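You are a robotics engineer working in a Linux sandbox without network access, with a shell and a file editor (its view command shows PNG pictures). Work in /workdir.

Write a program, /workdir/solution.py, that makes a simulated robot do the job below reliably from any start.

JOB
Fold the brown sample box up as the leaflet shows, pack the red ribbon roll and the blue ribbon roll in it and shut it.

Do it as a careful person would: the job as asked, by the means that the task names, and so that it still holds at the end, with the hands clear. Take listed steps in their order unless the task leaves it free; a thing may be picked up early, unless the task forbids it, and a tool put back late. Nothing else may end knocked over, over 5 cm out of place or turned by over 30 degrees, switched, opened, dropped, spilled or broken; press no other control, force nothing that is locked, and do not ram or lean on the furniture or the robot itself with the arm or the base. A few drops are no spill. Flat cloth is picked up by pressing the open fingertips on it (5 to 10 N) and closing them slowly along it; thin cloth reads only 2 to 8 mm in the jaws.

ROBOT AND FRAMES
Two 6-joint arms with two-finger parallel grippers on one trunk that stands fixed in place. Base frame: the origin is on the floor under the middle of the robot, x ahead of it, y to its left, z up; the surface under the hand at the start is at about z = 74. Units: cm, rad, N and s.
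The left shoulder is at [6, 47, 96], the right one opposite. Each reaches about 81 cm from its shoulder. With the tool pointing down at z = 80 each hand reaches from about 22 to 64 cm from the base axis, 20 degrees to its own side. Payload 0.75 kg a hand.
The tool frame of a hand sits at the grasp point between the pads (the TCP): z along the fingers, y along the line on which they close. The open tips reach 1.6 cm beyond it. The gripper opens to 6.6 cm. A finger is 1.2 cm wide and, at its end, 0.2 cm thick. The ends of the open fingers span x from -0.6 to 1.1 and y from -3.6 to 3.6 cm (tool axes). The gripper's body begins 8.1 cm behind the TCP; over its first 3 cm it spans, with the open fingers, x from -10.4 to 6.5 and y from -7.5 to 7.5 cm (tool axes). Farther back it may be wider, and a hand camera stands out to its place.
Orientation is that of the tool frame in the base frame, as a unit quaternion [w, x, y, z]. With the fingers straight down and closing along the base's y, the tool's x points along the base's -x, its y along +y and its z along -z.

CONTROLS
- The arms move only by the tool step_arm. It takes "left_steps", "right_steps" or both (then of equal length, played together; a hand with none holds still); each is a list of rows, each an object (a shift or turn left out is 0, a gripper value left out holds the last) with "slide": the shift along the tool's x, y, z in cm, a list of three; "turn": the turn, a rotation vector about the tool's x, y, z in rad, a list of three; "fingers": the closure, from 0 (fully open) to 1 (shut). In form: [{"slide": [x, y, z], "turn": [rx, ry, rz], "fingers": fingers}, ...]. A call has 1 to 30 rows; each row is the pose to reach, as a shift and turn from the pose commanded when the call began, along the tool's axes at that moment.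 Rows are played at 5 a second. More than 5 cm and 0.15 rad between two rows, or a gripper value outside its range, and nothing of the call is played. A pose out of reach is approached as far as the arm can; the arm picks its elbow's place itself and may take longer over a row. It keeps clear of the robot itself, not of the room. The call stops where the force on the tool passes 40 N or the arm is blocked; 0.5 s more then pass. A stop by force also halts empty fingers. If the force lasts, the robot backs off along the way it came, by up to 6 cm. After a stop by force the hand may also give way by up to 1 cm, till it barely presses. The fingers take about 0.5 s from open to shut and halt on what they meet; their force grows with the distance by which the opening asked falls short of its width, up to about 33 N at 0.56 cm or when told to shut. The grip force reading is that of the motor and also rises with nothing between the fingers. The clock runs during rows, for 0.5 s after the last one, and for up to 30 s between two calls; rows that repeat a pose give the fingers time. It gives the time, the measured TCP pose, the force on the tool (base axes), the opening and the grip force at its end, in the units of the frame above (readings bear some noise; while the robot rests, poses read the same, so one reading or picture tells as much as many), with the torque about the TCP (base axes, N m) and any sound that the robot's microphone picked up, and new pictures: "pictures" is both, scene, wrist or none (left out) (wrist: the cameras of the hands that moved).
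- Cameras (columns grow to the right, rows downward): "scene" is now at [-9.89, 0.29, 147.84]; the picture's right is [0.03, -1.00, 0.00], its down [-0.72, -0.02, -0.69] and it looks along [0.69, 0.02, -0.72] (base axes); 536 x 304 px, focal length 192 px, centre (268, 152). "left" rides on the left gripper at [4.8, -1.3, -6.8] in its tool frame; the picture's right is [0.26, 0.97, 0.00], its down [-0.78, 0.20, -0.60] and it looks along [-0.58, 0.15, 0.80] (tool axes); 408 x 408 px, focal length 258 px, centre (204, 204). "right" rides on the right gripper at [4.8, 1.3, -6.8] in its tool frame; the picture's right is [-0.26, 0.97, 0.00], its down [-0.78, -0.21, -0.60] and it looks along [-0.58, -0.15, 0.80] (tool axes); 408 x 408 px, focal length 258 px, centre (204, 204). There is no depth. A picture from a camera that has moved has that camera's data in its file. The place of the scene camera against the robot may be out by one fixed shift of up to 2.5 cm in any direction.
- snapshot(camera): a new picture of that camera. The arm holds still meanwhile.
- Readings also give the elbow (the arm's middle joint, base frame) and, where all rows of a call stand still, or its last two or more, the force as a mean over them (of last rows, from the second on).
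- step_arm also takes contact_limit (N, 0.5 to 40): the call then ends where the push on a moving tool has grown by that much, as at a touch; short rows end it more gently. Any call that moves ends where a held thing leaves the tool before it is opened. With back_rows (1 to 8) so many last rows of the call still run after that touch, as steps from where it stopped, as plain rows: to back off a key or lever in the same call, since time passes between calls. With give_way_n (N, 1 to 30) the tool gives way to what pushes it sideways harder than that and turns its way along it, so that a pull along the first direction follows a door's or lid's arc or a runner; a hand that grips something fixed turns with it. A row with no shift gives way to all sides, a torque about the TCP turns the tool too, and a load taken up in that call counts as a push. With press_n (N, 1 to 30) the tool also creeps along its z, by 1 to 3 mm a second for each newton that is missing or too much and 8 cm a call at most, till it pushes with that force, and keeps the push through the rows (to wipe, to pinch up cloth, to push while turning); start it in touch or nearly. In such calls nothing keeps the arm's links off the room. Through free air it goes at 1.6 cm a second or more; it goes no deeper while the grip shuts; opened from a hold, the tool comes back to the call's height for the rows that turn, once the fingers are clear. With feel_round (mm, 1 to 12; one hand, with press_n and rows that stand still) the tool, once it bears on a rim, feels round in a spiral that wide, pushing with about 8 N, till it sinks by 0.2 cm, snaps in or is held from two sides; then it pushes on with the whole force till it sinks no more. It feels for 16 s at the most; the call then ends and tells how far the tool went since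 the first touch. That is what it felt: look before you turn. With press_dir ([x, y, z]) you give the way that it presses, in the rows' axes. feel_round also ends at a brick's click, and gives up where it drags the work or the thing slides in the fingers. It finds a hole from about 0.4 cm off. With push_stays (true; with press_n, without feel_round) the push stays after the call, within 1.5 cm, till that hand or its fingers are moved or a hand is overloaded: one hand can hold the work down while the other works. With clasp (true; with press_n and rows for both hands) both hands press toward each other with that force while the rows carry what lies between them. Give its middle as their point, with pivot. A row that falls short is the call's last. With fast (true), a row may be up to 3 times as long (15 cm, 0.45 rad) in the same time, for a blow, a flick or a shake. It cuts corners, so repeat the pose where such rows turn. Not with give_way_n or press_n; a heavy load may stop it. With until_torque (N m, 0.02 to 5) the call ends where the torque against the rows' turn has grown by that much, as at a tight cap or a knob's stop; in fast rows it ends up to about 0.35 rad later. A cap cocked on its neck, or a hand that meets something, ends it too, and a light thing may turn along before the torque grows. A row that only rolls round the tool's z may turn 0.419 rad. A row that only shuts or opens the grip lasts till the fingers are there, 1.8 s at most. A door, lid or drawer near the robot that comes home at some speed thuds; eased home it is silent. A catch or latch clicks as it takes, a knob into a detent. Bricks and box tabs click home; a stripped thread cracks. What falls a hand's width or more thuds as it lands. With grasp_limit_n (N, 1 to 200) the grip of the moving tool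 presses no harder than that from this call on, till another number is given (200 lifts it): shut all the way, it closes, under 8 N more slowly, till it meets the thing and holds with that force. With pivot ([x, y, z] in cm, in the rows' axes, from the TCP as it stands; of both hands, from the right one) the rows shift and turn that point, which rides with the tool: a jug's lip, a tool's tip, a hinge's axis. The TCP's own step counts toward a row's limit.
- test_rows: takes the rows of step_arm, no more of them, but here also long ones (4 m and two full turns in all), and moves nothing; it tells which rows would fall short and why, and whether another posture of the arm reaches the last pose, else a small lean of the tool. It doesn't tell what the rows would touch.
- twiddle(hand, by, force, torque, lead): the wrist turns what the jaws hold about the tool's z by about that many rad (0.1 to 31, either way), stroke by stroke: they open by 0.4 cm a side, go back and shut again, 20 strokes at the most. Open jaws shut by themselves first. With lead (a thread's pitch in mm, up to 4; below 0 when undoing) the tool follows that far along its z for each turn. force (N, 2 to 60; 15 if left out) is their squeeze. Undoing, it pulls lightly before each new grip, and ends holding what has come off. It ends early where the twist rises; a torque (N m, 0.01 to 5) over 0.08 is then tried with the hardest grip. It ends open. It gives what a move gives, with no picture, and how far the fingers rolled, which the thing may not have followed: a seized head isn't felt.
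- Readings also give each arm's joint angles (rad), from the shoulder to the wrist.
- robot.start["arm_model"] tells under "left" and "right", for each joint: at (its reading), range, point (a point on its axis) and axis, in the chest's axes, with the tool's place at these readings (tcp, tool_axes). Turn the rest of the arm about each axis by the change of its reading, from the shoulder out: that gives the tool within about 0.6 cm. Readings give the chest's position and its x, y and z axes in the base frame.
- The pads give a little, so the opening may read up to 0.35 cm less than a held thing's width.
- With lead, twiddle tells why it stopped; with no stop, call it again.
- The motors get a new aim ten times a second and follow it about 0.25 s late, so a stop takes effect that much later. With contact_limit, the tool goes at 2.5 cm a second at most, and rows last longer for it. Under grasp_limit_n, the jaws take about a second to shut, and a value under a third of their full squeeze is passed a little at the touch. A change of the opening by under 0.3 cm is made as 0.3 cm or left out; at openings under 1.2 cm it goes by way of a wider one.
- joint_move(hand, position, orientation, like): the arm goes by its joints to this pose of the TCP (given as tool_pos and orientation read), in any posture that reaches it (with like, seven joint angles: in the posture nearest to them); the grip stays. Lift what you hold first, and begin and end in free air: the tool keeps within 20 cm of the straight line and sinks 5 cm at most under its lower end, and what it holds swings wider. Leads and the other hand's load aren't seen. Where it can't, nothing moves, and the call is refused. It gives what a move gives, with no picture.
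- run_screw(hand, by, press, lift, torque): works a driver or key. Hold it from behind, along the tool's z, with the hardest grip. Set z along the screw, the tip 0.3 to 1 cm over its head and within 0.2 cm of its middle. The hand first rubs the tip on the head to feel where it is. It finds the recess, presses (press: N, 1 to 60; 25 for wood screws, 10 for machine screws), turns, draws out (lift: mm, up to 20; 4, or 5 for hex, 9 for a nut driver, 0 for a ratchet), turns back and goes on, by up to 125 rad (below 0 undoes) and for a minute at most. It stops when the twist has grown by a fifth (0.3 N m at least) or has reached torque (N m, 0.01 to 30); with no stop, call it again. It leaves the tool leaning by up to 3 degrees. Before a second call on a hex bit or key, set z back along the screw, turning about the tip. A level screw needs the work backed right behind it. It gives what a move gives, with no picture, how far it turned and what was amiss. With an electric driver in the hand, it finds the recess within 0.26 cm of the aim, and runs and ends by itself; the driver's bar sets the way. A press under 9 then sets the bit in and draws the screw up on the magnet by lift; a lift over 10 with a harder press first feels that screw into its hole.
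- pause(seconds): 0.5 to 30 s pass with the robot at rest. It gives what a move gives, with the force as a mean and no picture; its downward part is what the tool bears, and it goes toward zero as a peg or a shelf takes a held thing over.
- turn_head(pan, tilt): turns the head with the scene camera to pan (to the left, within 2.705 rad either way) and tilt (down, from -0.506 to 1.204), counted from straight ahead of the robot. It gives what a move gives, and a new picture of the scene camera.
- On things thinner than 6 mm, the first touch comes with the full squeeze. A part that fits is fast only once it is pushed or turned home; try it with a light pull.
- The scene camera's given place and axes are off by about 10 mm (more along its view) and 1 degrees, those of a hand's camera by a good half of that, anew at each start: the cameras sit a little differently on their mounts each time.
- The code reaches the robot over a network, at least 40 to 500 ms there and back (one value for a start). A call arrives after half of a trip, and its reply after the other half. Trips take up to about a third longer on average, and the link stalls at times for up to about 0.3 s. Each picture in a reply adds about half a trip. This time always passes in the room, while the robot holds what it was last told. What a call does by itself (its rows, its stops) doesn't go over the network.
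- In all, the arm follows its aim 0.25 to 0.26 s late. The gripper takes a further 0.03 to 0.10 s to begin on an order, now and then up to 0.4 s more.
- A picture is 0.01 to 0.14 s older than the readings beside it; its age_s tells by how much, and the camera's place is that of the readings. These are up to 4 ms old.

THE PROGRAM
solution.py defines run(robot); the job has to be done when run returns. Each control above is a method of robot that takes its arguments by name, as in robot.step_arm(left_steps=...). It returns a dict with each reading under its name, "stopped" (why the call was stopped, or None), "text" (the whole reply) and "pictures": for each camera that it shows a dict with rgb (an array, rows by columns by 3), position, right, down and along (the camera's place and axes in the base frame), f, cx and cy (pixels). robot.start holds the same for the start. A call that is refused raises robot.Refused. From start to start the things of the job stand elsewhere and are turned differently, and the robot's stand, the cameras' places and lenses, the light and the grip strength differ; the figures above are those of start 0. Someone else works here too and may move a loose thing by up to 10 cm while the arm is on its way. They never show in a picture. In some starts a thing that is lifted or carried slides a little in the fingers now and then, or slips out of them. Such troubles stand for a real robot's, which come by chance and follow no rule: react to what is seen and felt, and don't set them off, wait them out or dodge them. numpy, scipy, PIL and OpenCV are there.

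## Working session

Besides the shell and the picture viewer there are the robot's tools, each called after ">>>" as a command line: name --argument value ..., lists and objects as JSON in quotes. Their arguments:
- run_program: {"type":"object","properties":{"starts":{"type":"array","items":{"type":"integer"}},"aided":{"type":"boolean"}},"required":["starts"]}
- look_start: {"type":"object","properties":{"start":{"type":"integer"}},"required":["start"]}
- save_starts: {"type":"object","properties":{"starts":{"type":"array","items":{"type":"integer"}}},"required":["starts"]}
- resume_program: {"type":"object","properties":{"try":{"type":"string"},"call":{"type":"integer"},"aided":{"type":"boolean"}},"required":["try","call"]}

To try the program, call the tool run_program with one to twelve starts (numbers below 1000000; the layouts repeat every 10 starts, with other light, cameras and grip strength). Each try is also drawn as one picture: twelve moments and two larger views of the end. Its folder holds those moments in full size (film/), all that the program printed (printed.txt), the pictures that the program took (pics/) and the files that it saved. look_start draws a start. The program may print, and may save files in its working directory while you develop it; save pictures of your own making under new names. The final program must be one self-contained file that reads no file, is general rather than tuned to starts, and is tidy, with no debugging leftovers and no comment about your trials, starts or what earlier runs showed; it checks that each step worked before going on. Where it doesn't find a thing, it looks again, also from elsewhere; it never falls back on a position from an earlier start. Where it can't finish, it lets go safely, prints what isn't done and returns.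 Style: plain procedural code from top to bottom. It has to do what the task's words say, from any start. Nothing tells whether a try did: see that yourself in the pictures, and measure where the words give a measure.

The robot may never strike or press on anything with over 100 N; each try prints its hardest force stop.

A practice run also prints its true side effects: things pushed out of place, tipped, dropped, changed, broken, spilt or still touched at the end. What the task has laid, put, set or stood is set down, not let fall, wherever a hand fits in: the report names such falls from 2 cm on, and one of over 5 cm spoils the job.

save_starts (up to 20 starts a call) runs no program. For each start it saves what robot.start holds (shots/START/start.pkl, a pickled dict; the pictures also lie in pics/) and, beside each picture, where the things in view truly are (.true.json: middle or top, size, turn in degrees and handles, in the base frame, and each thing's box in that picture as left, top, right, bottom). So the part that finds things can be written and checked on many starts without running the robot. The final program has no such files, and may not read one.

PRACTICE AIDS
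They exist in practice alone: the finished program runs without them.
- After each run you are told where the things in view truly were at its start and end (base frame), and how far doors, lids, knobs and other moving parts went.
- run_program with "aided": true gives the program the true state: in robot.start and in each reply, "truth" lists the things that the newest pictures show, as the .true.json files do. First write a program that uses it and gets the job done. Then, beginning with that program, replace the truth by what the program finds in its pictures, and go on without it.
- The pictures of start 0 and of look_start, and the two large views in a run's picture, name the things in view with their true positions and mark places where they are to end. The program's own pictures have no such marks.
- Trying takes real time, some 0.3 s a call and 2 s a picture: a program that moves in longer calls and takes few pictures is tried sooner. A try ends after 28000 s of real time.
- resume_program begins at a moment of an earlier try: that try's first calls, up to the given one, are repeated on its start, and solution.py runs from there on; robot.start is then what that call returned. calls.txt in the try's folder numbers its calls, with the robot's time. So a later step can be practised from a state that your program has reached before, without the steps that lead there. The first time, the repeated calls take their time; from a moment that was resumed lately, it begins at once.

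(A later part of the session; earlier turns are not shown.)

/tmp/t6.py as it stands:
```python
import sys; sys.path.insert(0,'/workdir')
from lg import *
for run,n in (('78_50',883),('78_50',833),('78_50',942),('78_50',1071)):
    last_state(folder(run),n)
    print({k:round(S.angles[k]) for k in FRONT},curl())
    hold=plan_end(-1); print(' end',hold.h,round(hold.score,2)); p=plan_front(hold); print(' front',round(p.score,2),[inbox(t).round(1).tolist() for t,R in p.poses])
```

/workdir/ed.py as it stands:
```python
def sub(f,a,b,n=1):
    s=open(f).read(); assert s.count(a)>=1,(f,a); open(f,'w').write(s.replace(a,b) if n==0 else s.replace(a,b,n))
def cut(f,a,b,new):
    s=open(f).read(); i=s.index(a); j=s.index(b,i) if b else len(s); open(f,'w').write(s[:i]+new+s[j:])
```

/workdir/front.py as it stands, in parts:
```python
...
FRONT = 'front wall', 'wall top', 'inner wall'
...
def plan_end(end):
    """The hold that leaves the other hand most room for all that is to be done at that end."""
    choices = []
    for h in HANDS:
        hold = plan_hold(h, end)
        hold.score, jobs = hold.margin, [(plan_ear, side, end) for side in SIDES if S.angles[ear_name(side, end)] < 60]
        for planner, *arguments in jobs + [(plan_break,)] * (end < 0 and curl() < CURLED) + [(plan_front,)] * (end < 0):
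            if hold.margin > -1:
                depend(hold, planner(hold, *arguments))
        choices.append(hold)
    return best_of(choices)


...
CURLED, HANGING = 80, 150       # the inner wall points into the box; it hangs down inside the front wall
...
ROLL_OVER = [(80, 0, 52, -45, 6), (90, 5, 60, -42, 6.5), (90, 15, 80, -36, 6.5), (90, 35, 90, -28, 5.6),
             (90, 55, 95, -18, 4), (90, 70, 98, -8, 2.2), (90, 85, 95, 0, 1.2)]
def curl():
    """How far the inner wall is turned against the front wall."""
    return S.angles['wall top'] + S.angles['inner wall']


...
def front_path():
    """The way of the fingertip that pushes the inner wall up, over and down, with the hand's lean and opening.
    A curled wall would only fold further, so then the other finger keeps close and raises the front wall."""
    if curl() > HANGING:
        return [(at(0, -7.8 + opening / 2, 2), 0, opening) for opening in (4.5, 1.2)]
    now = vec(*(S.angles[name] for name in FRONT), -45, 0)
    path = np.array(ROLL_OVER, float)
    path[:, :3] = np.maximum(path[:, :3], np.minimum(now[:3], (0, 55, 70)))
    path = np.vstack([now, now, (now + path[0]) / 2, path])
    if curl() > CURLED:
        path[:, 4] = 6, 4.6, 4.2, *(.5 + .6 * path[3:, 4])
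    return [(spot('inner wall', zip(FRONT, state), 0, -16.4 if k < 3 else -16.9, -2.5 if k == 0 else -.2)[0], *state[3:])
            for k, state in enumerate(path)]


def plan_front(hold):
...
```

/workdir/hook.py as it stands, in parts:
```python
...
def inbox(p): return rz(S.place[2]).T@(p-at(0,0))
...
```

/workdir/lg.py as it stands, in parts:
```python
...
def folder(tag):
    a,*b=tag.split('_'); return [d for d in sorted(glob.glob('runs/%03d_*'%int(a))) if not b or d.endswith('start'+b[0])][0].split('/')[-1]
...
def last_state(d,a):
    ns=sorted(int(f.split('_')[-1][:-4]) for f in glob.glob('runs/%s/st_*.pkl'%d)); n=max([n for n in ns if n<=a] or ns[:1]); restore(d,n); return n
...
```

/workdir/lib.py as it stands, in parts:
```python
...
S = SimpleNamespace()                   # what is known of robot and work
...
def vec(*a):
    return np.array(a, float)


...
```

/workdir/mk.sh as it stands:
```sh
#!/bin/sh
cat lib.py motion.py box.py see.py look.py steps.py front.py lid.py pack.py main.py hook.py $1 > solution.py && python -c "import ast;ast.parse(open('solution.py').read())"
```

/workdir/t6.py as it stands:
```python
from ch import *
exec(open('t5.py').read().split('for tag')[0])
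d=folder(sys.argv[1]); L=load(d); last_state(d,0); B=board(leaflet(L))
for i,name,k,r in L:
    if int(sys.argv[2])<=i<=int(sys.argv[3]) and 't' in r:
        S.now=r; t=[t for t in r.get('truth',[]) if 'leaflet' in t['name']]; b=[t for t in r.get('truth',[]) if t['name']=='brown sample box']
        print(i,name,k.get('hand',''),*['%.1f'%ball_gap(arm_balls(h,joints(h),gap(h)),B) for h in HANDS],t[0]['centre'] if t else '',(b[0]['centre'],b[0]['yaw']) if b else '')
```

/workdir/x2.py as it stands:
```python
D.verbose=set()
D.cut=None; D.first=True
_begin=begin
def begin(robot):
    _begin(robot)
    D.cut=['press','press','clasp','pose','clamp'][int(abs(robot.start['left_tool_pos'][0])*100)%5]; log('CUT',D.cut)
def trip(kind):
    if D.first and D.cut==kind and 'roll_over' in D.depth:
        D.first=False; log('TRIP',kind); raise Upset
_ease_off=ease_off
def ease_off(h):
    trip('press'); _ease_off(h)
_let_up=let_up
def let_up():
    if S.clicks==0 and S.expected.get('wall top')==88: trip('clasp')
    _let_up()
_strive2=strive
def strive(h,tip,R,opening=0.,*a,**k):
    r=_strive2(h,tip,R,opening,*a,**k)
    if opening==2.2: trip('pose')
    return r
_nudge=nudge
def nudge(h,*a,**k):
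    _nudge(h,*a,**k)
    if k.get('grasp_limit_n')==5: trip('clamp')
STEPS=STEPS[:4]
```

```bash
cd /workdir && cat > /tmp/e1.py <<'EOF'
import sys; sys.path.insert(0,'/workdir')
from ed import *
sub('front.py','''        for planner, *arguments in jobs + [(plan_break,)] * (end < 0 and curl() < CURLED) + [(plan_front,)] * (end < 0):
''','''        if end < 0:
            jobs += [(plan_break,), (plan_front,)] if curl() < CURLED else [(plan_front,)]
        for planner, *arguments in jobs:
''')
EOF
python3 /tmp/e1.py && ./mk.sh x2.py && cat >> /tmp/t6.py <<'EOF'
last_state(folder('79_59'),680); print({k:round(S.angles[k]) for k in FRONT},curl())
hold=plan_end(-1); print(' end',hold.h,round(hold.score,2)); p=plan_front(hold); print(' front',round(p.score,2),[inbox(t).round(1).tolist() for t,R in p.poses])
last_state(folder('79_57'),690); print({k:round(S.angles[k]) for k in FRONT},curl())
hold=plan_end(-1); print(' end',hold.h,round(hold.score,2)); p=plan_front(hold); print(' front',round(p.score,2),[inbox(t).round(1).tolist() for t,R in p.poses],p.gaps)
EOF
python3 /tmp/t6.py; grep -E "look" runs/079_start5[1-7]/dev.txt | grep -E "WT=" | awk -F'look' '{print $2}' | grep -oE "(FW|WT|IW)=[-0-9/]+" | tr '\n' ' ' | cut -c1-1800
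```

```text
{'front wall': 51, 'wall top': 31, 'inner wall': 70} 101.77360816518127
 end right 1
 front 1.5 [[-0.0, -12.3, 6.1], [-0.0, -10.7, 4.5], [0.0, -9.1, 4.7], [0.0, -7.1, 4.5], [-0.0, -6.3, 3.9], [-0.0, -6.5, 3.5], [0.0, -6.7, 3.2], [-0.0, -7.1, 2.5], [-0.0, -7.4, 2.2], [-0.0, -7.8, 2.0]]
{'front wall': 52, 'wall top': 38, 'inner wall': 74} 112.3244702005883
 end right 1
 front 1.5 [[0.0, -11.5, 5.8], [0.0, -10.4, 4.1], [0.0, -8.9, 4.3], [0.0, -7.0, 4.0], [-0.0, -6.3, 3.5], [0.0, -6.6, 3.1], [0.0, -6.8, 3.0], [0.0, -7.1, 2.5], [0.0, -7.4, 2.2], [0.0, -7.8, 2.0]]
{'front wall': 44, 'wall top': 27, 'inner wall': 77} 104.07427724510751
 end right 1
 front 1.5 [[-0.0, -13.2, 5.7], [-0.0, -11.5, 4.3], [-0.0, -9.6, 4.8], [-0.0, -7.1, 4.7], [-0.0, -6.3, 4.2], [0.0, -6.5, 3.8], [0.0, -6.7, 3.2], [-0.0, -7.1, 2.5], [0.0, -7.4, 2.2], [0.0, -7.8, 2.0]]
{'front wall': 26, 'wall top': 41, 'inner wall': 75} 115.65770884492167
 end right 1
 front 1.5 [[0.0, -14.6, 4.5], [0.0, -12.7, 3.2], [0.0, -10.1, 4.2], [-0.0, -7.0, 3.9], [-0.0, -6.3, 3.3], [-0.0, -6.6, 3.0], [-0.0, -6.8, 2.9], [0.0, -7.1, 2.5], [0.0, -7.4, 2.2], [-0.0, -7.8, 2.0]]
{'front wall': 89, 'wall top': 62, 'inner wall': 113} 174.41458219048033
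 end right 1
 front 1.5 [[-0.0, -7.8, 2.0], [-0.0, -7.8, 2.0]]
{'front wall': 47, 'wall top': 50, 'inner wall': 47} 97.0007518277383
 end right 1
 front 1.5 [[-0.0, -12.9, 6.0], [-0.0, -11.1, 4.6], [0.0, -9.1, 4.8], [-0.0, -6.9, 4.3], [0.0, -6.2, 3.3], [-0.0, -6.8, 2.5], [0.0, -7.1, 2.4], [-0.0, -7.1, 2.5], [-0.0, -7.4, 2.2], [-0.0, -7.8, 2.0]] [np.float64(6.0), np.float64(4.6), np.float64(4.2), np.float64(4.1), np.float64(4.4), np.float64(4.4), np.float64(3.86), np.float64(2.9), np.float64(1.82), np.float64(1.22)]
FW=45/48 WT=41/12 IW=34/63 WT=42/12 IW=33/63 WT=40/12 IW=35/63 WT=38/12 IW=36/63 WT=41/12 IW=33/63 WT=50/26 IW=36/64 FW=42/46 WT=54/26 IW=34/64 WT=58/26 IW=32/64 WT=59/26 IW=30/64 WT=58/26 IW=31/63 FW=46/51 WT=52/17 IW=39/72 FW=46/51 WT=52/17 IW=39/72 FW=45/50 WT=50/17 IW=40/72 FW=45/50 WT=53/17 IW=37/72 FW=44/49 WT=52/17 IW=39/72 FW=44/49 WT=52/10 IW=31/73 FW=44/49 WT=51/10 IW=32/73 WT=47/10 IW=34/72 WT=45/10 IW=35/72 FW=41/48 WT=51/10 IW=33/72 FW=50/46 WT=28/14 IW=21/71 FW=46/50 WT=58/27 IW=42/71 WT=51/27 IW=45/71 WT=51/27 IW=48/71 WT=45/27 IW=51/71 WT=43/27 IW=52/71 FW=90/44 WT=-10/13 IW=20/71 FW=70/44 WT=-6/13 IW=37/71 FW=57/42 WT=1/13 IW=42/70 FW=61/42 WT=-4/13 IW=35/70 FW=71/41 WT=-1/13 IW=37/62 FW=68/41 WT=3/13 IW=40/62 FW=59/41 WT=7/13 IW=47/62 FW=48/41 WT=10/13 IW=46/62 FW=50/52 WT=52/46 IW=61/67 WT=56/46 IW=57/67 WT=57/46 IW=56/67 WT=55/46 IW=56/67 WT=52/46 IW=56/67 WT=46/23 IW=51/71 WT=46/23 IW=47/71 WT=45/23 IW=52/71 WT=44/23 IW=53/71 WT=43/23 IW=54/71 WT=39/23 IW=54/71 FW=46/50 WT=32/20 IW=64/72 WT=29/20 IW=62/72 WT=32/20 IW=63/72 WT=31/20 IW=64/72 WT=31/20 IW=60/72 FW=45/49 WT=29/20 IW=63/72 FW=46/51 WT=33/16 IW=47/62 WT=28/16 IW=50/62 WT=30/16 IW=44/62 FW=46/50 WT=32/16 IW=45/62 WT=31/16 IW=44/62 FW=46/50 WT=31/16 IW=45/62 FW=48/50 WT=49/27 IW=50/71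 WT=47/27 IW=53/71 WT=45/27 IW=55/71 WT=41/27 IW=58/71 WT=38/27 IW=59/71 WT=15/14 IW=43/72 WT=26/14 IW=54/71 WT=26/14 IW=55/71 WT=37/14 IW=43/71 WT=35/14 IW=46/71 WT=41/14 IW=38/71 WT=57/14 IW=28/71 WT=57/14 IW=28/71 WT=56/14 IW=29/71 FW=39/44 WT=56/14 IW=29/71 FW=39/44 WT=56/14 IW=29/71 FW=51/52 WT=45/47 IW=66/66 FW=88/89 WT=103/92 IW=62/88 FW=46/50 WT=50/25 IW=40/71 WT=49/25 IW=42/71 WT=45/25 IW=44/71 WT=50/25 IW=42/71 WT=51/25 IW=41/71 FW=45/50 WT=48/15 IW=36/70 FW=45/50 WT=48/15 IW=37/70 FW=45/50 WT=48/15 I
```

```bash
cd /workdir && cat > /tmp/e1.py <<'EOF'
import sys; sys.path.insert(0,'/workdir')
from ed import *
sub('front.py','''    now = vec(*(S.angles[name] for name in FRONT), -45, 0)
    path = np.array(ROLL_OVER, float)
    path[:, :3] = np.maximum(path[:, :3], np.minimum(now[:3], (0, 55, 70)))
''','''    now = vec(S.angles['front wall'], max(curl() - 70, 0), min(curl(), 70), -45, 0)
    path = np.array(ROLL_OVER, float)
    path[:, 1:3] = np.maximum(path[:, 1:3], now[1:3])
''')
sub('front.py','''"""How far the inner wall is turned against the front wall."""''','''"""How far the inner wall is turned against the front wall: the pictures tell this better than either crease."""''')
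EOF
python3 /tmp/e1.py && ./mk.sh x2.py && python3 /tmp/t6.py | cut -c1-250
```

```text
{'front wall': 51, 'wall top': 31, 'inner wall': 70} 101.77360816518127
 end right 1
 front 1.5 [[-0.0, -12.3, 6.1], [-0.0, -10.7, 4.5], [0.0, -9.1, 4.7], [0.0, -7.1, 4.4], [-0.0, -6.3, 3.9], [-0.0, -6.5, 3.5], [0.0, -6.7, 3.2], [-0.0, -7.1, 2.5], [-0.0, -7.4, 2.2], [-0.0, -7.8, 2.0]]
{'front wall': 52, 'wall top': 38, 'inner wall': 74} 112.3244702005883
 end right 1
 front 1.5 [[0.0, -11.5, 5.8], [0.0, -10.3, 4.1], [0.0, -8.8, 4.2], [-0.0, -7.0, 3.8], [-0.0, -6.3, 3.2], [0.0, -6.6, 2.9], [0.0, -6.9, 2.8], [0.0, -7.1, 2.5], [0.0, -7.4, 2.2], [0.0, -7.8, 2.0]]
{'front wall': 44, 'wall top': 27, 'inner wall': 77} 104.07427724510751
 end right 1
 front 1.5 [[0.0, -13.2, 5.7], [0.0, -11.4, 4.3], [-0.0, -9.4, 4.7], [0.0, -7.0, 4.3], [0.0, -6.3, 3.7], [0.0, -6.5, 3.4], [0.0, -6.7, 3.2], [-0.0, -7.1, 2.5], [0.0, -7.4, 2.2], [0.0, -7.8, 2.0]]
{'front wall': 26, 'wall top': 41, 'inner wall': 75} 115.65770884492167
 end right 1
 front 1.5 [[-0.0, -14.5, 4.5], [-0.0, -12.6, 3.2], [0.0, -10.0, 4.1], [-0.0, -7.0, 3.6], [0.0, -6.3, 3.0], [0.0, -6.7, 2.7], [0.0, -6.9, 2.6], [0.0, -7.1, 2.5], [0.0, -7.4, 2.2], [-0.0, -7.8, 2.0]]
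{'front wall': 89, 'wall top': 62, 'inner wall': 113} 174.41458219048033
 end right 1
 front 1.5 [[-0.0, -7.8, 2.0], [-0.0, -7.8, 2.0]]
{'front wall': 47, 'wall top': 50, 'inner wall': 47} 97.0007518277383
 end right 1
 front 1.5 [[-0.0, -13.2, 6.0], [0.0, -11.4, 4.6], [-0.0, -9.4, 5.0], [-0.0, -7.1, 4.7], [-0.0, -6.3, 4.2], [0.0, -6.5, 3.8], [-0.0, -6.7, 3.2], [-0.0, -7.1, 2.5], [-0.0, -7.4, 2.2], [-0.0, -7.8, 2.0]] [np.float64(6.0), np.float64(4.6), np.float64(4.
```

>>> run_program --starts '[50,51,52,53,54,55,56,57,58,59,60,61]' --aided true

```text
start 50: the program ran to its end; ended at 1352 s after 938 calls; force stops 2, the hardest at 40 N; side effects: none; picture: runs/080_start50/film.png
truly, at the start (base frame, cm): brown sample box middle [32.7, -18.6, 74.1], turned 151.0 degrees; ribbon roll middle [52.2, 0.3, 74.9], turned -117.0 degrees; brown sample box inside top [32.6, -18.7, 74.3], turned 151.0 degrees; ribbon roll middle [56.9, -10.1, 74.9], turned -171.0 degrees; box leaflet middle [60.8, -47.5, 87.3], turned -147.0 degrees; brown sample box left back ear middle [36.4, -32.7, 74.1], turned to 0.0 degrees (shut 90.0, open 0.0); brown sample box left side middle [41.5, -23.5, 74.1], turned to -0.0 degrees (shut 90.0, open 0.0); brown sample box right front ear middle [29.0, -4.3, 74.1], turned to -0.0 degrees (shut 90.0, open 0.0); brown sample box inner wall middle [40.5, -4.4, 74.1], turned to 0.0 degrees (shut 90.0, open 0.0); brown sample box left lid wing middle [30.5, -41.4, 74.1], turned to 0.0 degrees (shut 90.0, open 0.0); brown sample box wall top middle [39.2, -6.8, 74.1], turned to -0.0 degrees (shut 90.0, open 0.0); brown sample box front wall middle [37.8, -9.3, 74.1], turned to -0.0 degrees (shut 90.0, open 0.0);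 brown sample box back wall middle [27.5, -27.9, 74.1], turned to -0.0 degrees (shut 90.0, open 0.0); brown sample box left front ear middle [46.7, -14.1, 74.1], turned to -0.0 degrees (shut 90.0, open 0.0); brown sample box lid middle [22.7, -36.7, 74.1], turned to 0.0 degrees (shut 90.0, open 0.0); brown sample box right side middle [23.8, -13.7, 74.1], turned to -0.0 degrees (shut 90.0, open 0.0)
truly, at the end (base frame, cm): brown sample box middle [37.7, -7.4, 74.1], turned -176.0 degrees; ribbon roll middle [53.8, 16.4, 74.9], turned -71.0 degrees; brown sample box inside top [37.7, -7.6, 74.3], turned -176.0 degrees; ribbon roll middle [60.3, -23.6, 74.9], turned 144.0 degrees; brown sample box lid flap middle [40.1, -37.7, 74.2], turned to 0.0 degrees (shut 90.0, open 0.0); brown sample box right lid wing middle [30.3, -29.1, 74.2], turned to 0.1 degrees (shut 90.0, open 0.0); brown sample box lid middle [39.3, -28.1, 74.1], turned to -0.0 degrees (shut 90.0, open 0.0); brown sample box right back ear middle [33.4, -16.2, 76.6], turned to 76.4 degrees (shut 90.0, open 0.0); brown sample box left lid wing middle [48.4, -27.7, 74.2], turned to 0.1 degrees (shut 90.0, open 0.0); brown sample box back wall middle [38.6, -18.0, 74.1], turned to -0.0 degrees (shut 90.0, open 0.0); brown sample box left back ear middle [43.3, -15.4, 76.6], turned to 77.4 degrees (shut 90.0, open 0.0); box leaflet middle [60.8, -47.5, 87.3], turned -147.0 degrees; brown sample box right side middle [30.1, -8.0, 76.6], turned to 89.7 degrees (shut 90.0, open 0.0); brown sample box wall top middle [37.1, 0.4, 79.0], turned to 92.6 degrees (shut 90.0, open 0.0); brown sample box front wall middle [37.1, 0.7, 76.6], turned to 89.4 degrees (shut 90.0, open 0.0); brown sample box right front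 ear middle [32.4, 0.0, 76.6], turned to 89.6 degrees (shut 90.0, open 0.0)
truly, parts that move: brown sample box left back ear turns from 90 (shut) to 0 (open) degrees: 0 at the start, -7.8 to 153.5 on the way, 77.4 at the end; brown sample box left side turns from 90 (shut) to 0 (open) degrees: -0 at the start, -0 to 138.3 on the way, 89.7 at the end; brown sample box right front ear turns from 90 (shut) to 0 (open) degrees: -0 at the start, -23.7 to 164.9 on the way, 89.6 at the end; brown sample box inner wall turns from 90 (shut) to 0 (open) degrees: 0 at the start, -0.4 to 123.8 on the way, 86.5 at the end; brown sample box left lid wing turns from 90 (shut) to 0 (open) degrees: 0 at the start, 0 to 0.2 on the way, 0.1 at the end; brown sample box wall top turns from 90 (shut) to 0 (open) degrees: -0 at the start, -3.2 to 93.8 on the way, 92.6 at the end; brown sample box front wall turns from 90 (shut) to 0 (open) degrees: -0 at the start, -1.2 to 92.2 on the way, 89.4 at the end; brown sample box back wall turns from 90 (shut) to 0 (open) degrees: -0 at the start, -1.6 to 0.5 on the way, -0 at the end
The box is folded, packed and shut.

start 51: the program ran to its end; ended at 1385 s after 950 calls; force stops 5, the hardest at 45 N; side effects: none; picture: runs/080_start51/film.png
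truly, at the start (base frame, cm): brown sample box middle [45.9, 3.9, 74.1], turned -178.0 degrees; ribbon roll middle [35.3, 30.0, 74.9], turned -91.0 degrees; brown sample box inside top [45.9, 3.8, 74.3], turned -178.0 degrees; ribbon roll middle [47.2, 32.2, 74.9], turned -73.0 degrees; brown sample box right front ear middle [35.4, 14.3, 74.1], turned to -0.0 degrees (shut 90.0, open 0.0); brown sample box inner wall middle [45.3, 20.1, 74.1], turned to 0.0 degrees (shut 90.0, open 0.0); brown sample box wall top middle [45.4, 17.3, 74.1], turned to -0.0 degrees (shut 90.0, open 0.0); brown sample box front wall middle [45.5, 14.6, 74.1], turned to -0.0 degrees (shut 90.0, open 0.0); brown sample box lid flap middle [47.2, -26.4, 74.1], turned to 0.0 degrees (shut 90.0, open 0.0); brown sample box right side middle [35.8, 3.5, 74.1], turned to -0.0 degrees (shut 90.0, open 0.0); brown sample box left front ear middle [55.6, 15.1, 74.1], turned to -0.0 degrees (shut 90.0, open 0.0)
truly, at the end (base frame, cm): brown sample box middle [35.2, -3.1, 74.2], turned -170.0 degrees; ribbon roll middle [35.3, 30.0, 74.9], turned -91.0 degrees; brown sample box inside top [35.2, -3.2, 74.3], turned -170.0 degrees; ribbon roll middle [47.2, 32.2, 74.9], turned -73.0 degrees; brown sample box lid flap middle [40.7, -32.9, 74.2], turned to 0.0 degrees (shut 90.0, open 0.0); brown sample box right lid wing middle [30.1, -25.4, 74.2], turned to 0.3 degrees (shut 90.0, open 0.0); brown sample box lid middle [38.9, -23.4, 74.1], turned to 0.0 degrees (shut 90.0, open 0.0); brown sample box wall top middle [33.8, 4.7, 79.1], turned to 89.4 degrees (shut 90.0, open 0.0); brown sample box left lid wing middle [47.9, -22.1, 74.2], turned to 0.2 degrees (shut 90.0, open 0.0);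 brown sample box right back ear middle [31.8, -12.3, 76.6], turned to 76.9 degrees (shut 90.0, open 0.0); brown sample box front wall middle [33.7, 5.0, 76.6], turned to 89.4 degrees (shut 90.0, open 0.0); brown sample box inner wall middle [33.9, 4.3, 76.6], turned to 89.7 degrees (shut 90.0, open 0.0); brown sample box back wall middle [37.1, -13.5, 74.2], turned to -0.0 degrees (shut 90.0, open 0.0); brown sample box left back ear middle [41.6, -10.4, 76.6], turned to 77.3 degrees (shut 90.0, open 0.0); brown sample box right side middle [27.6, -4.4, 76.6], turned to 89.4 degrees (shut 90.0, open 0.0); brown sample box left side middle [42.7, -1.7, 76.6], turned to 89.4 degrees (shut 90.0, open 0.0)
truly, parts that move: brown sample box right front ear turns from 90 (shut) to 0 (open) degrees: -0 at the start, -27.9 to 167.3 on the way, 89.6 at the end; brown sample box inner wall turns from 90 (shut) to 0 (open) degrees: 0 at the start, -0.1 to 123.5 on the way, 89.7 at the end; brown sample box wall top turns from 90 (shut) to 0 (open) degrees: -0 at the start, -3.3 to 90.7 on the way, 89.4 at the end; brown sample box front wall turns from 90 (shut) to 0 (open) degrees: -0 at the start, -0.5 to 92.4 on the way, 89.4 at the end; brown sample box lid flap turns from 90 (shut) to 0 (open) degrees: 0 at the start, 0 to 0 on the way, 0 at the end; brown sample box right side turns from 90 (shut) to 0 (open) degrees: -0 at the start, -0 to 146.8 on the way, 89.4 at the end; brown sample box left front ear turns from 90 (shut) to 0 (open) degrees: -0 at the start, -7.2 to 164.5 on the way, 89.6 at the end; brown sample box right lid wing turns from 90 (shut) to 0 (open) degrees: 0 at the start, 0 to 0.6 on the way, 0.3 at the end
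The box is folded, packed and shut.

start 52: the program ran to its end; ended at 1193 s after 686 calls; force stops 0; side effects: none; picture: runs/080_start52/film.png
truly, at the start (base frame, cm): brown sample box middle [46.4, 2.5, 74.1], turned 176.0 degrees; ribbon roll middle [32.7, 29.4, 74.9], turned -111.0 degrees; brown sample box inside top [46.4, 2.3, 74.3], turned 176.0 degrees; ribbon roll middle [57.8, 28.4, 74.9], turned -101.0 degrees; brown sample box right back ear middle [35.5, -7.3, 74.1], turned to 0.0 degrees (shut 90.0, open 0.0); brown sample box right side middle [36.3, 3.3, 74.1], turned to -0.0 degrees (shut 90.0, open 0.0); brown sample box back wall middle [45.6, -8.1, 74.1], turned to -0.0 degrees (shut 90.0, open 0.0); brown sample box right lid wing middle [35.7, -17.8, 74.1], turned to 0.0 degrees (shut 90.0, open 0.0); brown sample box inner wall middle [47.6, 18.6, 74.1], turned to 0.0 degrees (shut 90.0, open 0.0); brown sample box right front ear middle [37.2, 14.0, 74.1], turned to -0.0 degrees (shut 90.0, open 0.0); brown sample box lid middle [44.8, -18.2, 74.1], turned to 0.0 degrees (shut 90.0, open 0.0); brown sample box wall top middle [47.4, 15.9, 74.1], turned to -0.0 degrees (shut 90.0, open 0.0); brown sample box front wall middle [47.2, 13.1, 74.1], turned to -0.0 degrees (shut 90.0, open 0.0); brown sample box left back ear middle [55.7, -8.8, 74.1], turned to 0.0 degrees (shut 90.0, open 0.0); brown sample box left side middle [56.5, 1.7, 74.1], turned to -0.0 degrees (shut 90.0, open 0.0); brown sample box left lid wing middle [53.9, -19.2, 74.1], turned to 0.0 degrees (shut 90.0, open 0.0)
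truly, at the end (base frame, cm): brown sample box middle [37.4, -2.6, 74.2], turned -178.0 degrees; ribbon roll middle [32.7, 29.4, 74.9], turned -111.0 degrees; brown sample box inside top [37.4, -2.8, 74.3], turned -178.0 degrees; ribbon roll middle [57.8, 28.4, 74.9], turned -101.0 degrees; brown sample box lid flap middle [38.6, -32.9, 74.2], turned to 0.1 degrees (shut 90.0, open 0.0); brown sample box right lid wing middle [29.1, -24.0, 74.2], turned to 0.5 degrees (shut 90.0, open 0.0); brown sample box lid middle [38.2, -23.3, 74.1], turned to 0.1 degrees (shut 90.0, open 0.0); brown sample box wall top middle [37.0, 5.3, 79.1], turned to 89.2 degrees (shut 90.0, open 0.0); brown sample box left lid wing middle [47.3, -23.3, 74.2], turned to 0.2 degrees (shut 90.0, open 0.0); brown sample box front wall middle [37.0, 5.6, 76.6], turned to 89.4 degrees (shut 90.0, open 0.0); brown sample box right front ear middle [32.3, 5.1, 76.6], turned to 89.6 degrees (shut 90.0, open 0.0); brown sample box inner wall middle [37.1, 4.9, 76.6], turned to 90.0 degrees (shut 90.0, open 0.0); brown sample box right back ear middle [32.7, -11.1, 76.6], turned to 78.9 degrees (shut 90.0, open 0.0); brown sample box back wall middle [37.8, -13.2, 74.2], turned to -0.1 degrees (shut 90.0, open 0.0); brown sample box left back ear middle [42.7, -10.8, 76.6], turned to 78.3 degrees (shut 90.0, open 0.0); brown sample box right side middle [29.7, -2.9, 76.6], turned to 89.3 degrees (shut 90.0, open 0.0)
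truly, parts that move: brown sample box right back ear turns from 90 (shut) to 0 (open) degrees: 0 at the start, -22.3 to 152.8 on the way, 78.9 at the end; brown sample box right side turns from 90 (shut) to 0 (open) degrees: -0 at the start, -0 to 144.3 on the way, 89.3 at the end; brown sample box back wall turns from 90 (shut) to 0 (open) degrees: -0 at the start, -1.5 to 2.3 on the way, -0.1 at the end; brown sample box right lid wing turns from 90 (shut) to 0 (open) degrees: 0 at the start, 0 to 1 on the way, 0.5 at the end; brown sample box inner wall turns from 90 (shut) to 0 (open) degrees: 0 at the start, -0.1 to 123.3 on the way, 90 at the end; brown sample box right front ear turns from 90 (shut) to 0 (open) degrees: -0 at the start, -22.3 to 164.7 on the way, 89.6 at the end; brown sample box lid turns from 90 (shut) to 0 (open) degrees: 0 at the start, -0.7 to 0.7 on the way, 0.1 at the end; brown sample box wall top turns from 90 (shut) to 0 (open) degrees: -0 at the start, -3.4 to 89.9 on the way, 89.2 at the end
The box is folded, packed and shut.

start 53: the program ran to its end; ended at 1141 s after 689 calls; force stops 1, the hardest at 40 N; side effects: none; picture: runs/080_start53/film.png
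truly, at the start (base frame, cm): brown sample box middle [41.5, 4.2, 74.1], turned 144.0 degrees; ribbon roll middle [35.3, 28.0, 74.9], turned -72.0 degrees; brown sample box inside top [41.4, 4.1, 74.3], turned 144.0 degrees; ribbon roll middle [50.6, 28.4, 74.9], turned -91.0 degrees; brown sample box right back ear middle [27.1, 1.6, 74.1], turned to 0.0 degrees (shut 90.0, open 0.0); brown sample box back wall middle [35.2, -4.4, 74.1], turned to -0.0 degrees (shut 90.0, open 0.0); brown sample box right side middle [33.3, 10.2, 74.1], turned to -0.0 degrees (shut 90.0, open 0.0); brown sample box right lid wing middle [21.7, -7.5, 74.1], turned to 0.0 degrees (shut 90.0, open 0.0); brown sample box lid middle [29.3, -12.6, 74.1], turned to 0.0 degrees (shut 90.0, open 0.0); brown sample box right front ear middle [39.7, 18.8, 74.1], turned to -0.0 degrees (shut 90.0, open 0.0); brown sample box left back ear middle [43.4, -10.3, 74.1], turned to 0.0 degrees (shut 90.0, open 0.0); brown sample box left lid wing middle [36.4, -18.2, 74.1], turned to 0.0 degrees (shut 90.0, open 0.0); brown sample box left side middle [49.7, -1.8, 74.1], turned to -0.0 degrees (shut 90.0, open 0.0); brown sample box lid flap middle [23.6, -20.3, 74.1], turned to 0.0 degrees (shut 90.0, open 0.0); brown sample box front wall middle [47.7, 12.8, 74.1], turned to -0.0 degrees (shut 90.0, open 0.0); brown sample box inner wall middle [51.0, 17.3, 74.1], turned to 0.0 degrees (shut 90.0, open 0.0)
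truly, at the end (base frame, cm): brown sample box middle [38.0, -7.4, 74.1], turned -172.0 degrees; ribbon roll middle [35.3, 28.0, 74.9], turned -72.0 degrees; brown sample box inside top [38.1, -7.6, 74.3], turned -172.0 degrees; ribbon roll middle [50.6, 28.4, 74.9], turned -91.0 degrees; brown sample box right lid wing middle [31.9, -29.5, 74.2], turned to 0.1 degrees (shut 90.0, open 0.0); brown sample box lid flap middle [42.2, -37.5, 74.2], turned to 0.0 degrees (shut 90.0, open 0.0); brown sample box lid middle [40.9, -28.0, 74.1], turned to -0.0 degrees (shut 90.0, open 0.0); brown sample box right back ear middle [34.3, -16.4, 76.6], turned to 78.7 degrees (shut 90.0, open 0.0); brown sample box left lid wing middle [49.9, -27.0, 74.2], turned to 0.2 degrees (shut 90.0, open 0.0); brown sample box back wall middle [39.5, -18.0, 74.1], turned to -0.0 degrees (shut 90.0, open 0.0); brown sample box left back ear middle [44.2, -15.2, 76.6], turned to 76.0 degrees (shut 90.0, open 0.0); brown sample box wall top middle [37.0, 0.3, 79.1], turned to 89.2 degrees (shut 90.0, open 0.0); brown sample box right side middle [30.4, -8.5, 76.6], turned to 89.3 degrees (shut 90.0, open 0.0); brown sample box front wall middle [36.9, 0.7, 76.6], turned to 89.4 degrees (shut 90.0, open 0.0); brown sample box inner wall middle [37.0, 0.0, 76.6], turned to 90.0 degrees (shut 90.0, open 0.0); brown sample box left side middle [45.6, -6.4, 76.6], turned to 89.3 degrees (shut 90.0, open 0.0)
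truly, parts that move: brown sample box right back ear turns from 90 (shut) to 0 (open) degrees: 0 at the start, -27.9 to 154 on the way, 78.7 at the end; brown sample box back wall turns from 90 (shut) to 0 (open) degrees: -0 at the start, -1.3 to 0.4 on the way, -0 at the end; brown sample box right side turns from 90 (shut) to 0 (open) degrees: -0 at the start, -0 to 146.9 on the way, 89.3 at the end; brown sample box right lid wing turns from 90 (shut) to 0 (open) degrees: 0 at the start, 0 to 0.1 on the way, 0.1 at the end; brown sample box lid turns from 90 (shut) to 0 (open) degrees: 0 at the start, -0.5 to 0.1 on the way, -0 at the end; brown sample box right front ear turns from 90 (shut) to 0 (open) degrees: -0 at the start, -27.9 to 164.3 on the way, 89.6 at the end; brown sample box left back ear turns from 90 (shut) to 0 (open) degrees: 0 at the start, -12.3 to 149.4 on the way, 76 at the end; brown sample box left lid wing turns from 90 (shut) to 0 (open) degrees: 0 at the start, 0 to 0.3 on the way, 0.2 at the end
The box is folded, packed and shut.

start 54: the program ran to its end; ended at 1093 s after 649 calls; force stops 2, the hardest at 40 N; side effects: none; picture: runs/080_start54/film.png
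truly, at the start (base frame, cm): brown sample box middle [43.5, 1.9, 74.1], turned -166.0 degrees; ribbon roll middle [35.5, 33.8, 74.9], turned -105.0 degrees; brown sample box inside top [43.5, 1.7, 74.3], turned -166.0 degrees; ribbon roll middle [50.9, 31.0, 74.9], turned -119.0 degrees; brown sample box right side middle [33.7, -0.7, 74.1], turned to -0.0 degrees (shut 90.0, open 0.0); brown sample box right front ear middle [31.0, 9.8, 74.1], turned to -0.0 degrees (shut 90.0, open 0.0); brown sample box right back ear middle [36.3, -10.9, 74.1], turned to 0.0 degrees (shut 90.0, open 0.0); brown sample box front wall middle [40.8, 12.2, 74.1], turned to -0.0 degrees (shut 90.0, open 0.0); brown sample box wall top middle [40.1, 14.9, 74.1], turned to -0.0 degrees (shut 90.0, open 0.0); brown sample box back wall middle [46.1, -8.4, 74.1], turned to -0.0 degrees (shut 90.0, open 0.0); brown sample box inner wall middle [39.4, 17.5, 74.1], turned to 0.0 degrees (shut 90.0, open 0.0); brown sample box right lid wing middle [39.9, -20.8, 74.1], turned to 0.0 degrees (shut 90.0, open 0.0); brown sample box left front ear middle [50.6, 14.8, 74.1], turned to -0.0 degrees (shut 90.0, open 0.0); brown sample box left side middle [53.3, 4.4, 74.1], turned to -0.0 degrees (shut 90.0, open 0.0); brown sample box lid middle [48.6, -18.2, 74.1], turned to 0.0 degrees (shut 90.0, open 0.0); brown sample box left back ear middle [55.9, -5.9, 74.1], turned to 0.0 degrees (shut 90.0, open 0.0)
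truly, at the end (base frame, cm): brown sample box middle [36.4, -2.9, 74.2], turned -178.0 degrees; ribbon roll middle [35.5, 33.8, 74.9], turned -105.0 degrees; brown sample box inside top [36.4, -3.0, 74.3], turned -178.0 degrees; ribbon roll middle [50.9, 31.0, 74.9], turned -119.0 degrees; brown sample box lid flap middle [37.4, -33.2, 74.2], turned to 0.1 degrees (shut 90.0, open 0.0); brown sample box right lid wing middle [28.0, -24.2, 74.2], turned to 0.2 degrees (shut 90.0, open 0.0); brown sample box lid middle [37.1, -23.6, 74.1], turned to 0.0 degrees (shut 90.0, open 0.0); brown sample box left lid wing middle [46.2, -23.6, 74.2], turned to 0.2 degrees (shut 90.0, open 0.0); brown sample box wall top middle [36.1, 5.0, 79.0], turned to 92.5 degrees (shut 90.0, open 0.0); brown sample box right back ear middle [31.7, -11.4, 76.6], turned to 78.3 degrees (shut 90.0, open 0.0); brown sample box front wall middle [36.1, 5.3, 76.6], turned to 89.4 degrees (shut 90.0, open 0.0); brown sample box back wall middle [36.8, -13.5, 74.2], turned to -0.0 degrees (shut 90.0, open 0.0); brown sample box right front ear middle [31.4, 4.8, 76.6], turned to 89.6 degrees (shut 90.0, open 0.0); brown sample box inner wall middle [36.1, 4.6, 76.6], turned to 86.7 degrees (shut 90.0, open 0.0); brown sample box left back ear middle [41.7, -11.2, 76.6], turned to 75.9 degrees (shut 90.0, open 0.0); brown sample box right side middle [28.7, -3.1, 76.6], turned to 89.7 degrees (shut 90.0, open 0.0)
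truly, parts that move: brown sample box right side turns from 90 (shut) to 0 (open) degrees: -0 at the start, -0 to 143.7 on the way, 89.7 at the end; brown sample box right front ear turns from 90 (shut) to 0 (open) degrees: -0 at the start, -20.7 to 168.2 on the way, 89.6 at the end; brown sample box right back ear turns from 90 (shut) to 0 (open) degrees: 0 at the start, -20.7 to 153.5 on the way, 78.3 at the end; brown sample box front wall turns from 90 (shut) to 0 (open) degrees: -0 at the start, -0.3 to 91 on the way, 89.4 at the end; brown sample box wall top turns from 90 (shut) to 0 (open) degrees: -0 at the start, -3.2 to 93.8 on the way, 92.5 at the end; brown sample box back wall turns from 90 (shut) to 0 (open) degrees: -0 at the start, -1.8 to 0.5 on the way, -0 at the end; brown sample box inner wall turns from 90 (shut) to 0 (open) degrees: 0 at the start, -0.3 to 123.2 on the way, 86.7 at the end; brown sample box right lid wing turns from 90 (shut) to 0 (open) degrees: 0 at the start, 0 to 0.3 on the way, 0.2 at the end
The box is folded, packed and shut.

start 55: the program ran to its end; ended at 1278 s after 729 calls; force stops 0; side effects: none; picture: runs/080_start55/film.png
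truly, at the start (base frame, cm): brown sample box middle [46.3, -1.5, 74.1], turned -168.0 degrees; ribbon roll middle [42.6, 33.1, 74.9], turned -101.0 degrees; brown sample box inside top [46.4, -1.6, 74.3], turned -168.0 degrees; ribbon roll middle [51.7, 28.6, 74.9], turned -58.0 degrees; brown sample box right side middle [36.4, -3.6, 74.1], turned to -0.0 degrees (shut 90.0, open 0.0); brown sample box right back ear middle [38.7, -13.9, 74.1], turned to 0.0 degrees (shut 90.0, open 0.0); brown sample box right front ear middle [34.2, 6.9, 74.1], turned to -0.0 degrees (shut 90.0, open 0.0); brown sample box back wall middle [48.6, -11.9, 74.1], turned to -0.0 degrees (shut 90.0, open 0.0); brown sample box inner wall middle [42.9, 14.3, 74.1], turned to 0.0 degrees (shut 90.0, open 0.0); brown sample box right lid wing middle [41.9, -24.0, 74.1], turned to 0.0 degrees (shut 90.0, open 0.0); brown sample box front wall middle [44.1, 8.9, 74.1], turned to -0.0 degrees (shut 90.0, open 0.0); brown sample box wall top middle [43.5, 11.6, 74.1], turned to -0.0 degrees (shut 90.0, open 0.0); brown sample box lid middle [50.7, -21.7, 74.1], turned to 0.0 degrees (shut 90.0, open 0.0); brown sample box left side middle [56.2, 0.7, 74.1], turned to -0.0 degrees (shut 90.0, open 0.0); brown sample box left back ear middle [58.4, -9.7, 74.1], turned to 0.0 degrees (shut 90.0, open 0.0); brown sample box left front ear middle [53.9, 11.2, 74.1], turned to -0.0 degrees (shut 90.0, open 0.0)
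truly, at the end (base frame, cm): brown sample box middle [37.0, -7.4, 74.2], turned -172.0 degrees; ribbon roll middle [42.6, 33.1, 74.9], turned -101.0 degrees; brown sample box inside top [37.0, -7.6, 74.3], turned -172.0 degrees; ribbon roll middle [51.7, 28.6, 74.9], turned -58.0 degrees; brown sample box right lid wing middle [31.1, -29.5, 74.2], turned to 0.2 degrees (shut 90.0, open 0.0); brown sample box lid flap middle [41.4, -37.4, 74.2], turned to 0.0 degrees (shut 90.0, open 0.0); brown sample box lid middle [40.0, -27.9, 74.1], turned to 0.0 degrees (shut 90.0, open 0.0); brown sample box right back ear middle [33.3, -16.3, 76.6], turned to 80.2 degrees (shut 90.0, open 0.0); brown sample box left lid wing middle [49.1, -26.9, 74.2], turned to 0.3 degrees (shut 90.0, open 0.0); brown sample box back wall middle [38.5, -17.9, 74.2], turned to -0.0 degrees (shut 90.0, open 0.0); brown sample box left back ear middle [43.1, -15.0, 76.6], turned to 78.1 degrees (shut 90.0, open 0.0); brown sample box right side middle [29.4, -8.5, 76.6], turned to 89.4 degrees (shut 90.0, open 0.0); brown sample box wall top middle [35.8, 0.4, 79.1], turned to 89.3 degrees (shut 90.0, open 0.0); brown sample box front wall middle [35.8, 0.7, 76.6], turned to 89.4 degrees (shut 90.0, open 0.0); brown sample box inner wall middle [35.9, 0.0, 76.6], turned to 89.9 degrees (shut 90.0, open 0.0); brown sample box right front ear middle [31.1, -0.3, 76.6], turned to 89.6 degrees (shut 90.0, open 0.0)
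truly, parts that move: brown sample box right side turns from 90 (shut) to 0 (open) degrees: -0 at the start, -0 to 141.1 on the way, 89.4 at the end; brown sample box right back ear turns from 90 (shut) to 0 (open) degrees: 0 at the start, -13.5 to 156.4 on the way, 80.2 at the end; brown sample box right front ear turns from 90 (shut) to 0 (open) degrees: -0 at the start, -13.5 to 167 on the way, 89.6 at the end; brown sample box back wall turns from 90 (shut) to 0 (open) degrees: -0 at the start, -1.3 to 0.4 on the way, -0 at the end; brown sample box inner wall turns from 90 (shut) to 0 (open) degrees: 0 at the start, -0.4 to 123.6 on the way, 89.9 at the end; brown sample box right lid wing turns from 90 (shut) to 0 (open) degrees: 0 at the start, 0 to 0.4 on the way, 0.2 at the end; brown sample box front wall turns from 90 (shut) to 0 (open) degrees: -0 at the start, -2.2 to 92.1 on the way, 89.4 at the end; brown sample box wall top turns from 90 (shut) to 0 (open) degrees: -0 at the start, -4.3 to 90.7 on the way, 89.3 at the end
The box is folded, packed and shut.

start 56: the program ran to its end; ended at 1224 s after 783 calls; force stops 1, the hardest at 40 N; side effects: none; picture: runs/080_start56/film.png
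truly, at the start (base frame, cm): brown sample box middle [41.6, -20.1, 74.1], turned 130.0 degrees; ribbon roll middle [46.8, 2.8, 74.9], turned -171.0 degrees; brown sample box inside top [41.5, -20.2, 74.3], turned 130.0 degrees; ribbon roll middle [61.0, -5.5, 74.9], turned -121.0 degrees; brown sample box left back ear middle [40.1, -34.6, 74.1], turned to 0.0 degrees (shut 90.0, open 0.0); brown sample box back wall middle [33.5, -27.0, 74.1], turned to -0.0 degrees (shut 90.0, open 0.0); brown sample box left side middle [48.1, -27.8, 74.1], turned to -0.0 degrees (shut 90.0, open 0.0); brown sample box left lid wing middle [31.5, -40.6, 74.1], turned to 0.0 degrees (shut 90.0, open 0.0); brown sample box lid middle [25.8, -33.5, 74.1], turned to 0.0 degrees (shut 90.0, open 0.0); brown sample box right front ear middle [43.2, -5.4, 74.1], turned to -0.0 degrees (shut 90.0, open 0.0); brown sample box right back ear middle [27.0, -19.2, 74.1], turned to 0.0 degrees (shut 90.0, open 0.0); brown sample box right side middle [35.0, -12.4, 74.1], turned to -0.0 degrees (shut 90.0, open 0.0); brown sample box left front ear middle [56.3, -20.8, 74.1], turned to -0.0 degrees (shut 90.0, open 0.0); box leaflet middle [61.7, -45.5, 87.3], turned -145.0 degrees; brown sample box front wall middle [49.7, -13.2, 74.1], turned to -0.0 degrees (shut 90.0, open 0.0); brown sample box right lid wing middle [19.7, -26.8, 74.1], turned to 0.0 degrees (shut 90.0, open 0.0)
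truly, at the end (base frame, cm): brown sample box middle [39.9, -7.0, 74.2], turned -175.0 degrees; ribbon roll middle [55.8, 18.1, 74.9], turned 159.0 degrees; brown sample box inside top [39.9, -7.1, 74.3], turned -175.0 degrees; ribbon roll middle [61.0, -5.5, 74.9], turned -121.0 degrees; brown sample box right lid wing middle [32.9, -28.8, 74.2], turned to 0.1 degrees (shut 90.0, open 0.0); brown sample box lid flap middle [42.8, -37.2, 74.2], turned to 0.1 degrees (shut 90.0, open 0.0); brown sample box lid middle [41.9, -27.6, 74.1], turned to 0.0 degrees (shut 90.0, open 0.0); brown sample box right back ear middle [35.8, -15.8, 76.6], turned to 78.5 degrees (shut 90.0, open 0.0); brown sample box left lid wing middle [51.0, -27.1, 74.2], turned to 0.2 degrees (shut 90.0, open 0.0); brown sample box back wall middle [40.9, -17.6, 74.2], turned to -0.0 degrees (shut 90.0, open 0.0); box leaflet middle [61.7, -45.5, 87.3], turned -145.0 degrees; brown sample box left back ear middle [45.7, -14.9, 76.6], turned to 78.0 degrees (shut 90.0, open 0.0); brown sample box wall top middle [39.2, 0.8, 79.0], turned to 92.7 degrees (shut 90.0, open 0.0); brown sample box right side middle [32.3, -7.7, 76.6], turned to 89.7 degrees (shut 90.0, open 0.0); brown sample box front wall middle [39.1, 1.2, 76.6], turned to 89.4 degrees (shut 90.0, open 0.0); brown sample box inner wall middle [39.2, 0.5, 76.6], turned to 86.5 degrees (shut 90.0, open 0.0)
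truly, parts that move: brown sample box left back ear turns from 90 (shut) to 0 (open) degrees: 0 at the start, -15.1 to 153.7 on the way, 78 at the end; brown sample box back wall turns from 90 (shut) to 0 (open) degrees: -0 at the start, -1.9 to 0.5 on the way, -0 at the end; brown sample box left side turns from 90 (shut) to 0 (open) degrees: -0 at the start, -0 to 141.8 on the way, 89.7 at the end; brown sample box left lid wing turns from 90 (shut) to 0 (open) degrees: 0 at the start, 0 to 0.3 on the way, 0.2 at the end; brown sample box lid turns from 90 (shut) to 0 (open) degrees: 0 at the start, -1 to 0.2 on the way, 0 at the end; brown sample box right front ear turns from 90 (shut) to 0 (open) degrees: -0 at the start, -24.5 to 167.7 on the way, 89.6 at the end; brown sample box right back ear turns from 90 (shut) to 0 (open) degrees: 0 at the start, -24.5 to 154.2 on the way, 78.5 at the end; brown sample box right side turns from 90 (shut) to 0 (open) degrees: -0 at the start, -0 to 145.2 on the way, 89.7 at the end
The box is folded, packed and shut.

start 57: the program ran to its end; ended at 1162 s after 721 calls; force stops 3, the hardest at 40 N; side effects: none; picture: runs/080_start57/film.png
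truly, at the start (base frame, cm): brown sample box middle [44.5, -2.0, 74.1], turned -150.0 degrees; ribbon roll middle [39.6, 32.3, 74.9], turned -113.0 degrees; brown sample box inside top [44.6, -2.1, 74.3], turned -150.0 degrees; ribbon roll middle [56.7, 32.9, 74.9], turned -120.0 degrees; brown sample box right side middle [35.8, -7.1, 74.1], turned to -0.0 degrees (shut 90.0, open 0.0); brown sample box right front ear middle [30.4, 2.2, 74.1], turned to -0.0 degrees (shut 90.0, open 0.0); brown sample box right back ear middle [41.1, -16.2, 74.1], turned to 0.0 degrees (shut 90.0, open 0.0); brown sample box front wall middle [39.2, 7.2, 74.1], turned to -0.0 degrees (shut 90.0, open 0.0); brown sample box wall top middle [37.8, 9.6, 74.1], turned to -0.0 degrees (shut 90.0, open 0.0); brown sample box back wall middle [49.9, -11.2, 74.1], turned to -0.0 degrees (shut 90.0, open 0.0); brown sample box inner wall middle [36.4, 12.0, 74.1], turned to 0.0 degrees (shut 90.0, open 0.0); brown sample box left side middle [53.3, 3.1, 74.1], turned to -0.0 degrees (shut 90.0, open 0.0); brown sample box left front ear middle [47.9, 12.4, 74.1], turned to -0.0 degrees (shut 90.0, open 0.0); brown sample box right lid wing middle [47.3, -24.8, 74.1], turned to 0.0 degrees (shut 90.0, open 0.0); brown sample box left back ear middle [58.6, -6.0, 74.1], turned to 0.0 degrees (shut 90.0, open 0.0); brown sample box lid middle [55.0, -19.9, 74.1], turned to 0.0 degrees (shut 90.0, open 0.0)
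truly, at the end (base frame, cm): brown sample box middle [36.7, -4.6, 74.2], turned -174.0 degrees; ribbon roll middle [39.6, 32.3, 74.9], turned -113.0 degrees; brown sample box inside top [36.7, -4.8, 74.3], turned -174.0 degrees; ribbon roll middle [56.7, 32.9, 74.9], turned -120.0 degrees; brown sample box lid flap middle [40.1, -34.8, 74.2], turned to 0.1 degrees (shut 90.0, open 0.0); brown sample box right lid wing middle [30.0, -26.6, 74.2], turned to 0.2 degrees (shut 90.0, open 0.0); brown sample box lid middle [39.0, -25.2, 74.1], turned to 0.0 degrees (shut 90.0, open 0.0); brown sample box left lid wing middle [48.1, -24.5, 74.2], turned to 0.3 degrees (shut 90.0, open 0.0); brown sample box right back ear middle [32.7, -13.5, 76.6], turned to 79.5 degrees (shut 90.0, open 0.0); brown sample box back wall middle [37.9, -15.2, 74.2], turned to -0.0 degrees (shut 90.0, open 0.0); brown sample box wall top middle [35.8, 3.2, 79.1], turned to 89.9 degrees (shut 90.0, open 0.0); brown sample box left back ear middle [42.6, -12.4, 76.6], turned to 78.0 degrees (shut 90.0, open 0.0); brown sample box front wall middle [35.8, 3.5, 76.6], turned to 89.4 degrees (shut 90.0, open 0.0); brown sample box right front ear middle [31.1, 2.6, 76.6], turned to 89.6 degrees (shut 90.0, open 0.0); brown sample box inner wall middle [35.9, 2.8, 76.6], turned to 89.2 degrees (shut 90.0, open 0.0); brown sample box left front ear middle [40.5, 3.7, 76.6], turned to 89.6 degrees (shut 90.0, open 0.0)
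truly, parts that move: brown sample box right side turns from 90 (shut) to 0 (open) degrees: -0 at the start, -0 to 144.8 on the way, 89.4 at the end; brown sample box right front ear turns from 90 (shut) to 0 (open) degrees: -0 at the start, -23.7 to 167.4 on the way, 89.6 at the end; brown sample box right back ear turns from 90 (shut) to 0 (open) degrees: 0 at the start, -23.7 to 155.5 on the way, 79.5 at the end; brown sample box front wall turns from 90 (shut) to 0 (open) degrees: -0 at the start, -0.3 to 92 on the way, 89.4 at the end; brown sample box wall top turns from 90 (shut) to 0 (open) degrees: -0 at the start, -3.3 to 91.3 on the way, 89.9 at the end; brown sample box back wall turns from 90 (shut) to 0 (open) degrees: -0 at the start, -1.3 to 0.4 on the way, -0 at the end; brown sample box inner wall turns from 90 (shut) to 0 (open) degrees: 0 at the start, 0 to 121.8 on the way, 89.2 at the end; brown sample box left side turns from 90 (shut) to 0 (open) degrees: -0 at the start, -0 to 136.5 on the way, 89.4 at the end
The box is folded, packed and shut.

start 58: the program ran to its end; ended at 1305 s after 698 calls; force stops 1, the hardest at 40 N; side effects: none; picture: runs/080_start58/film.png
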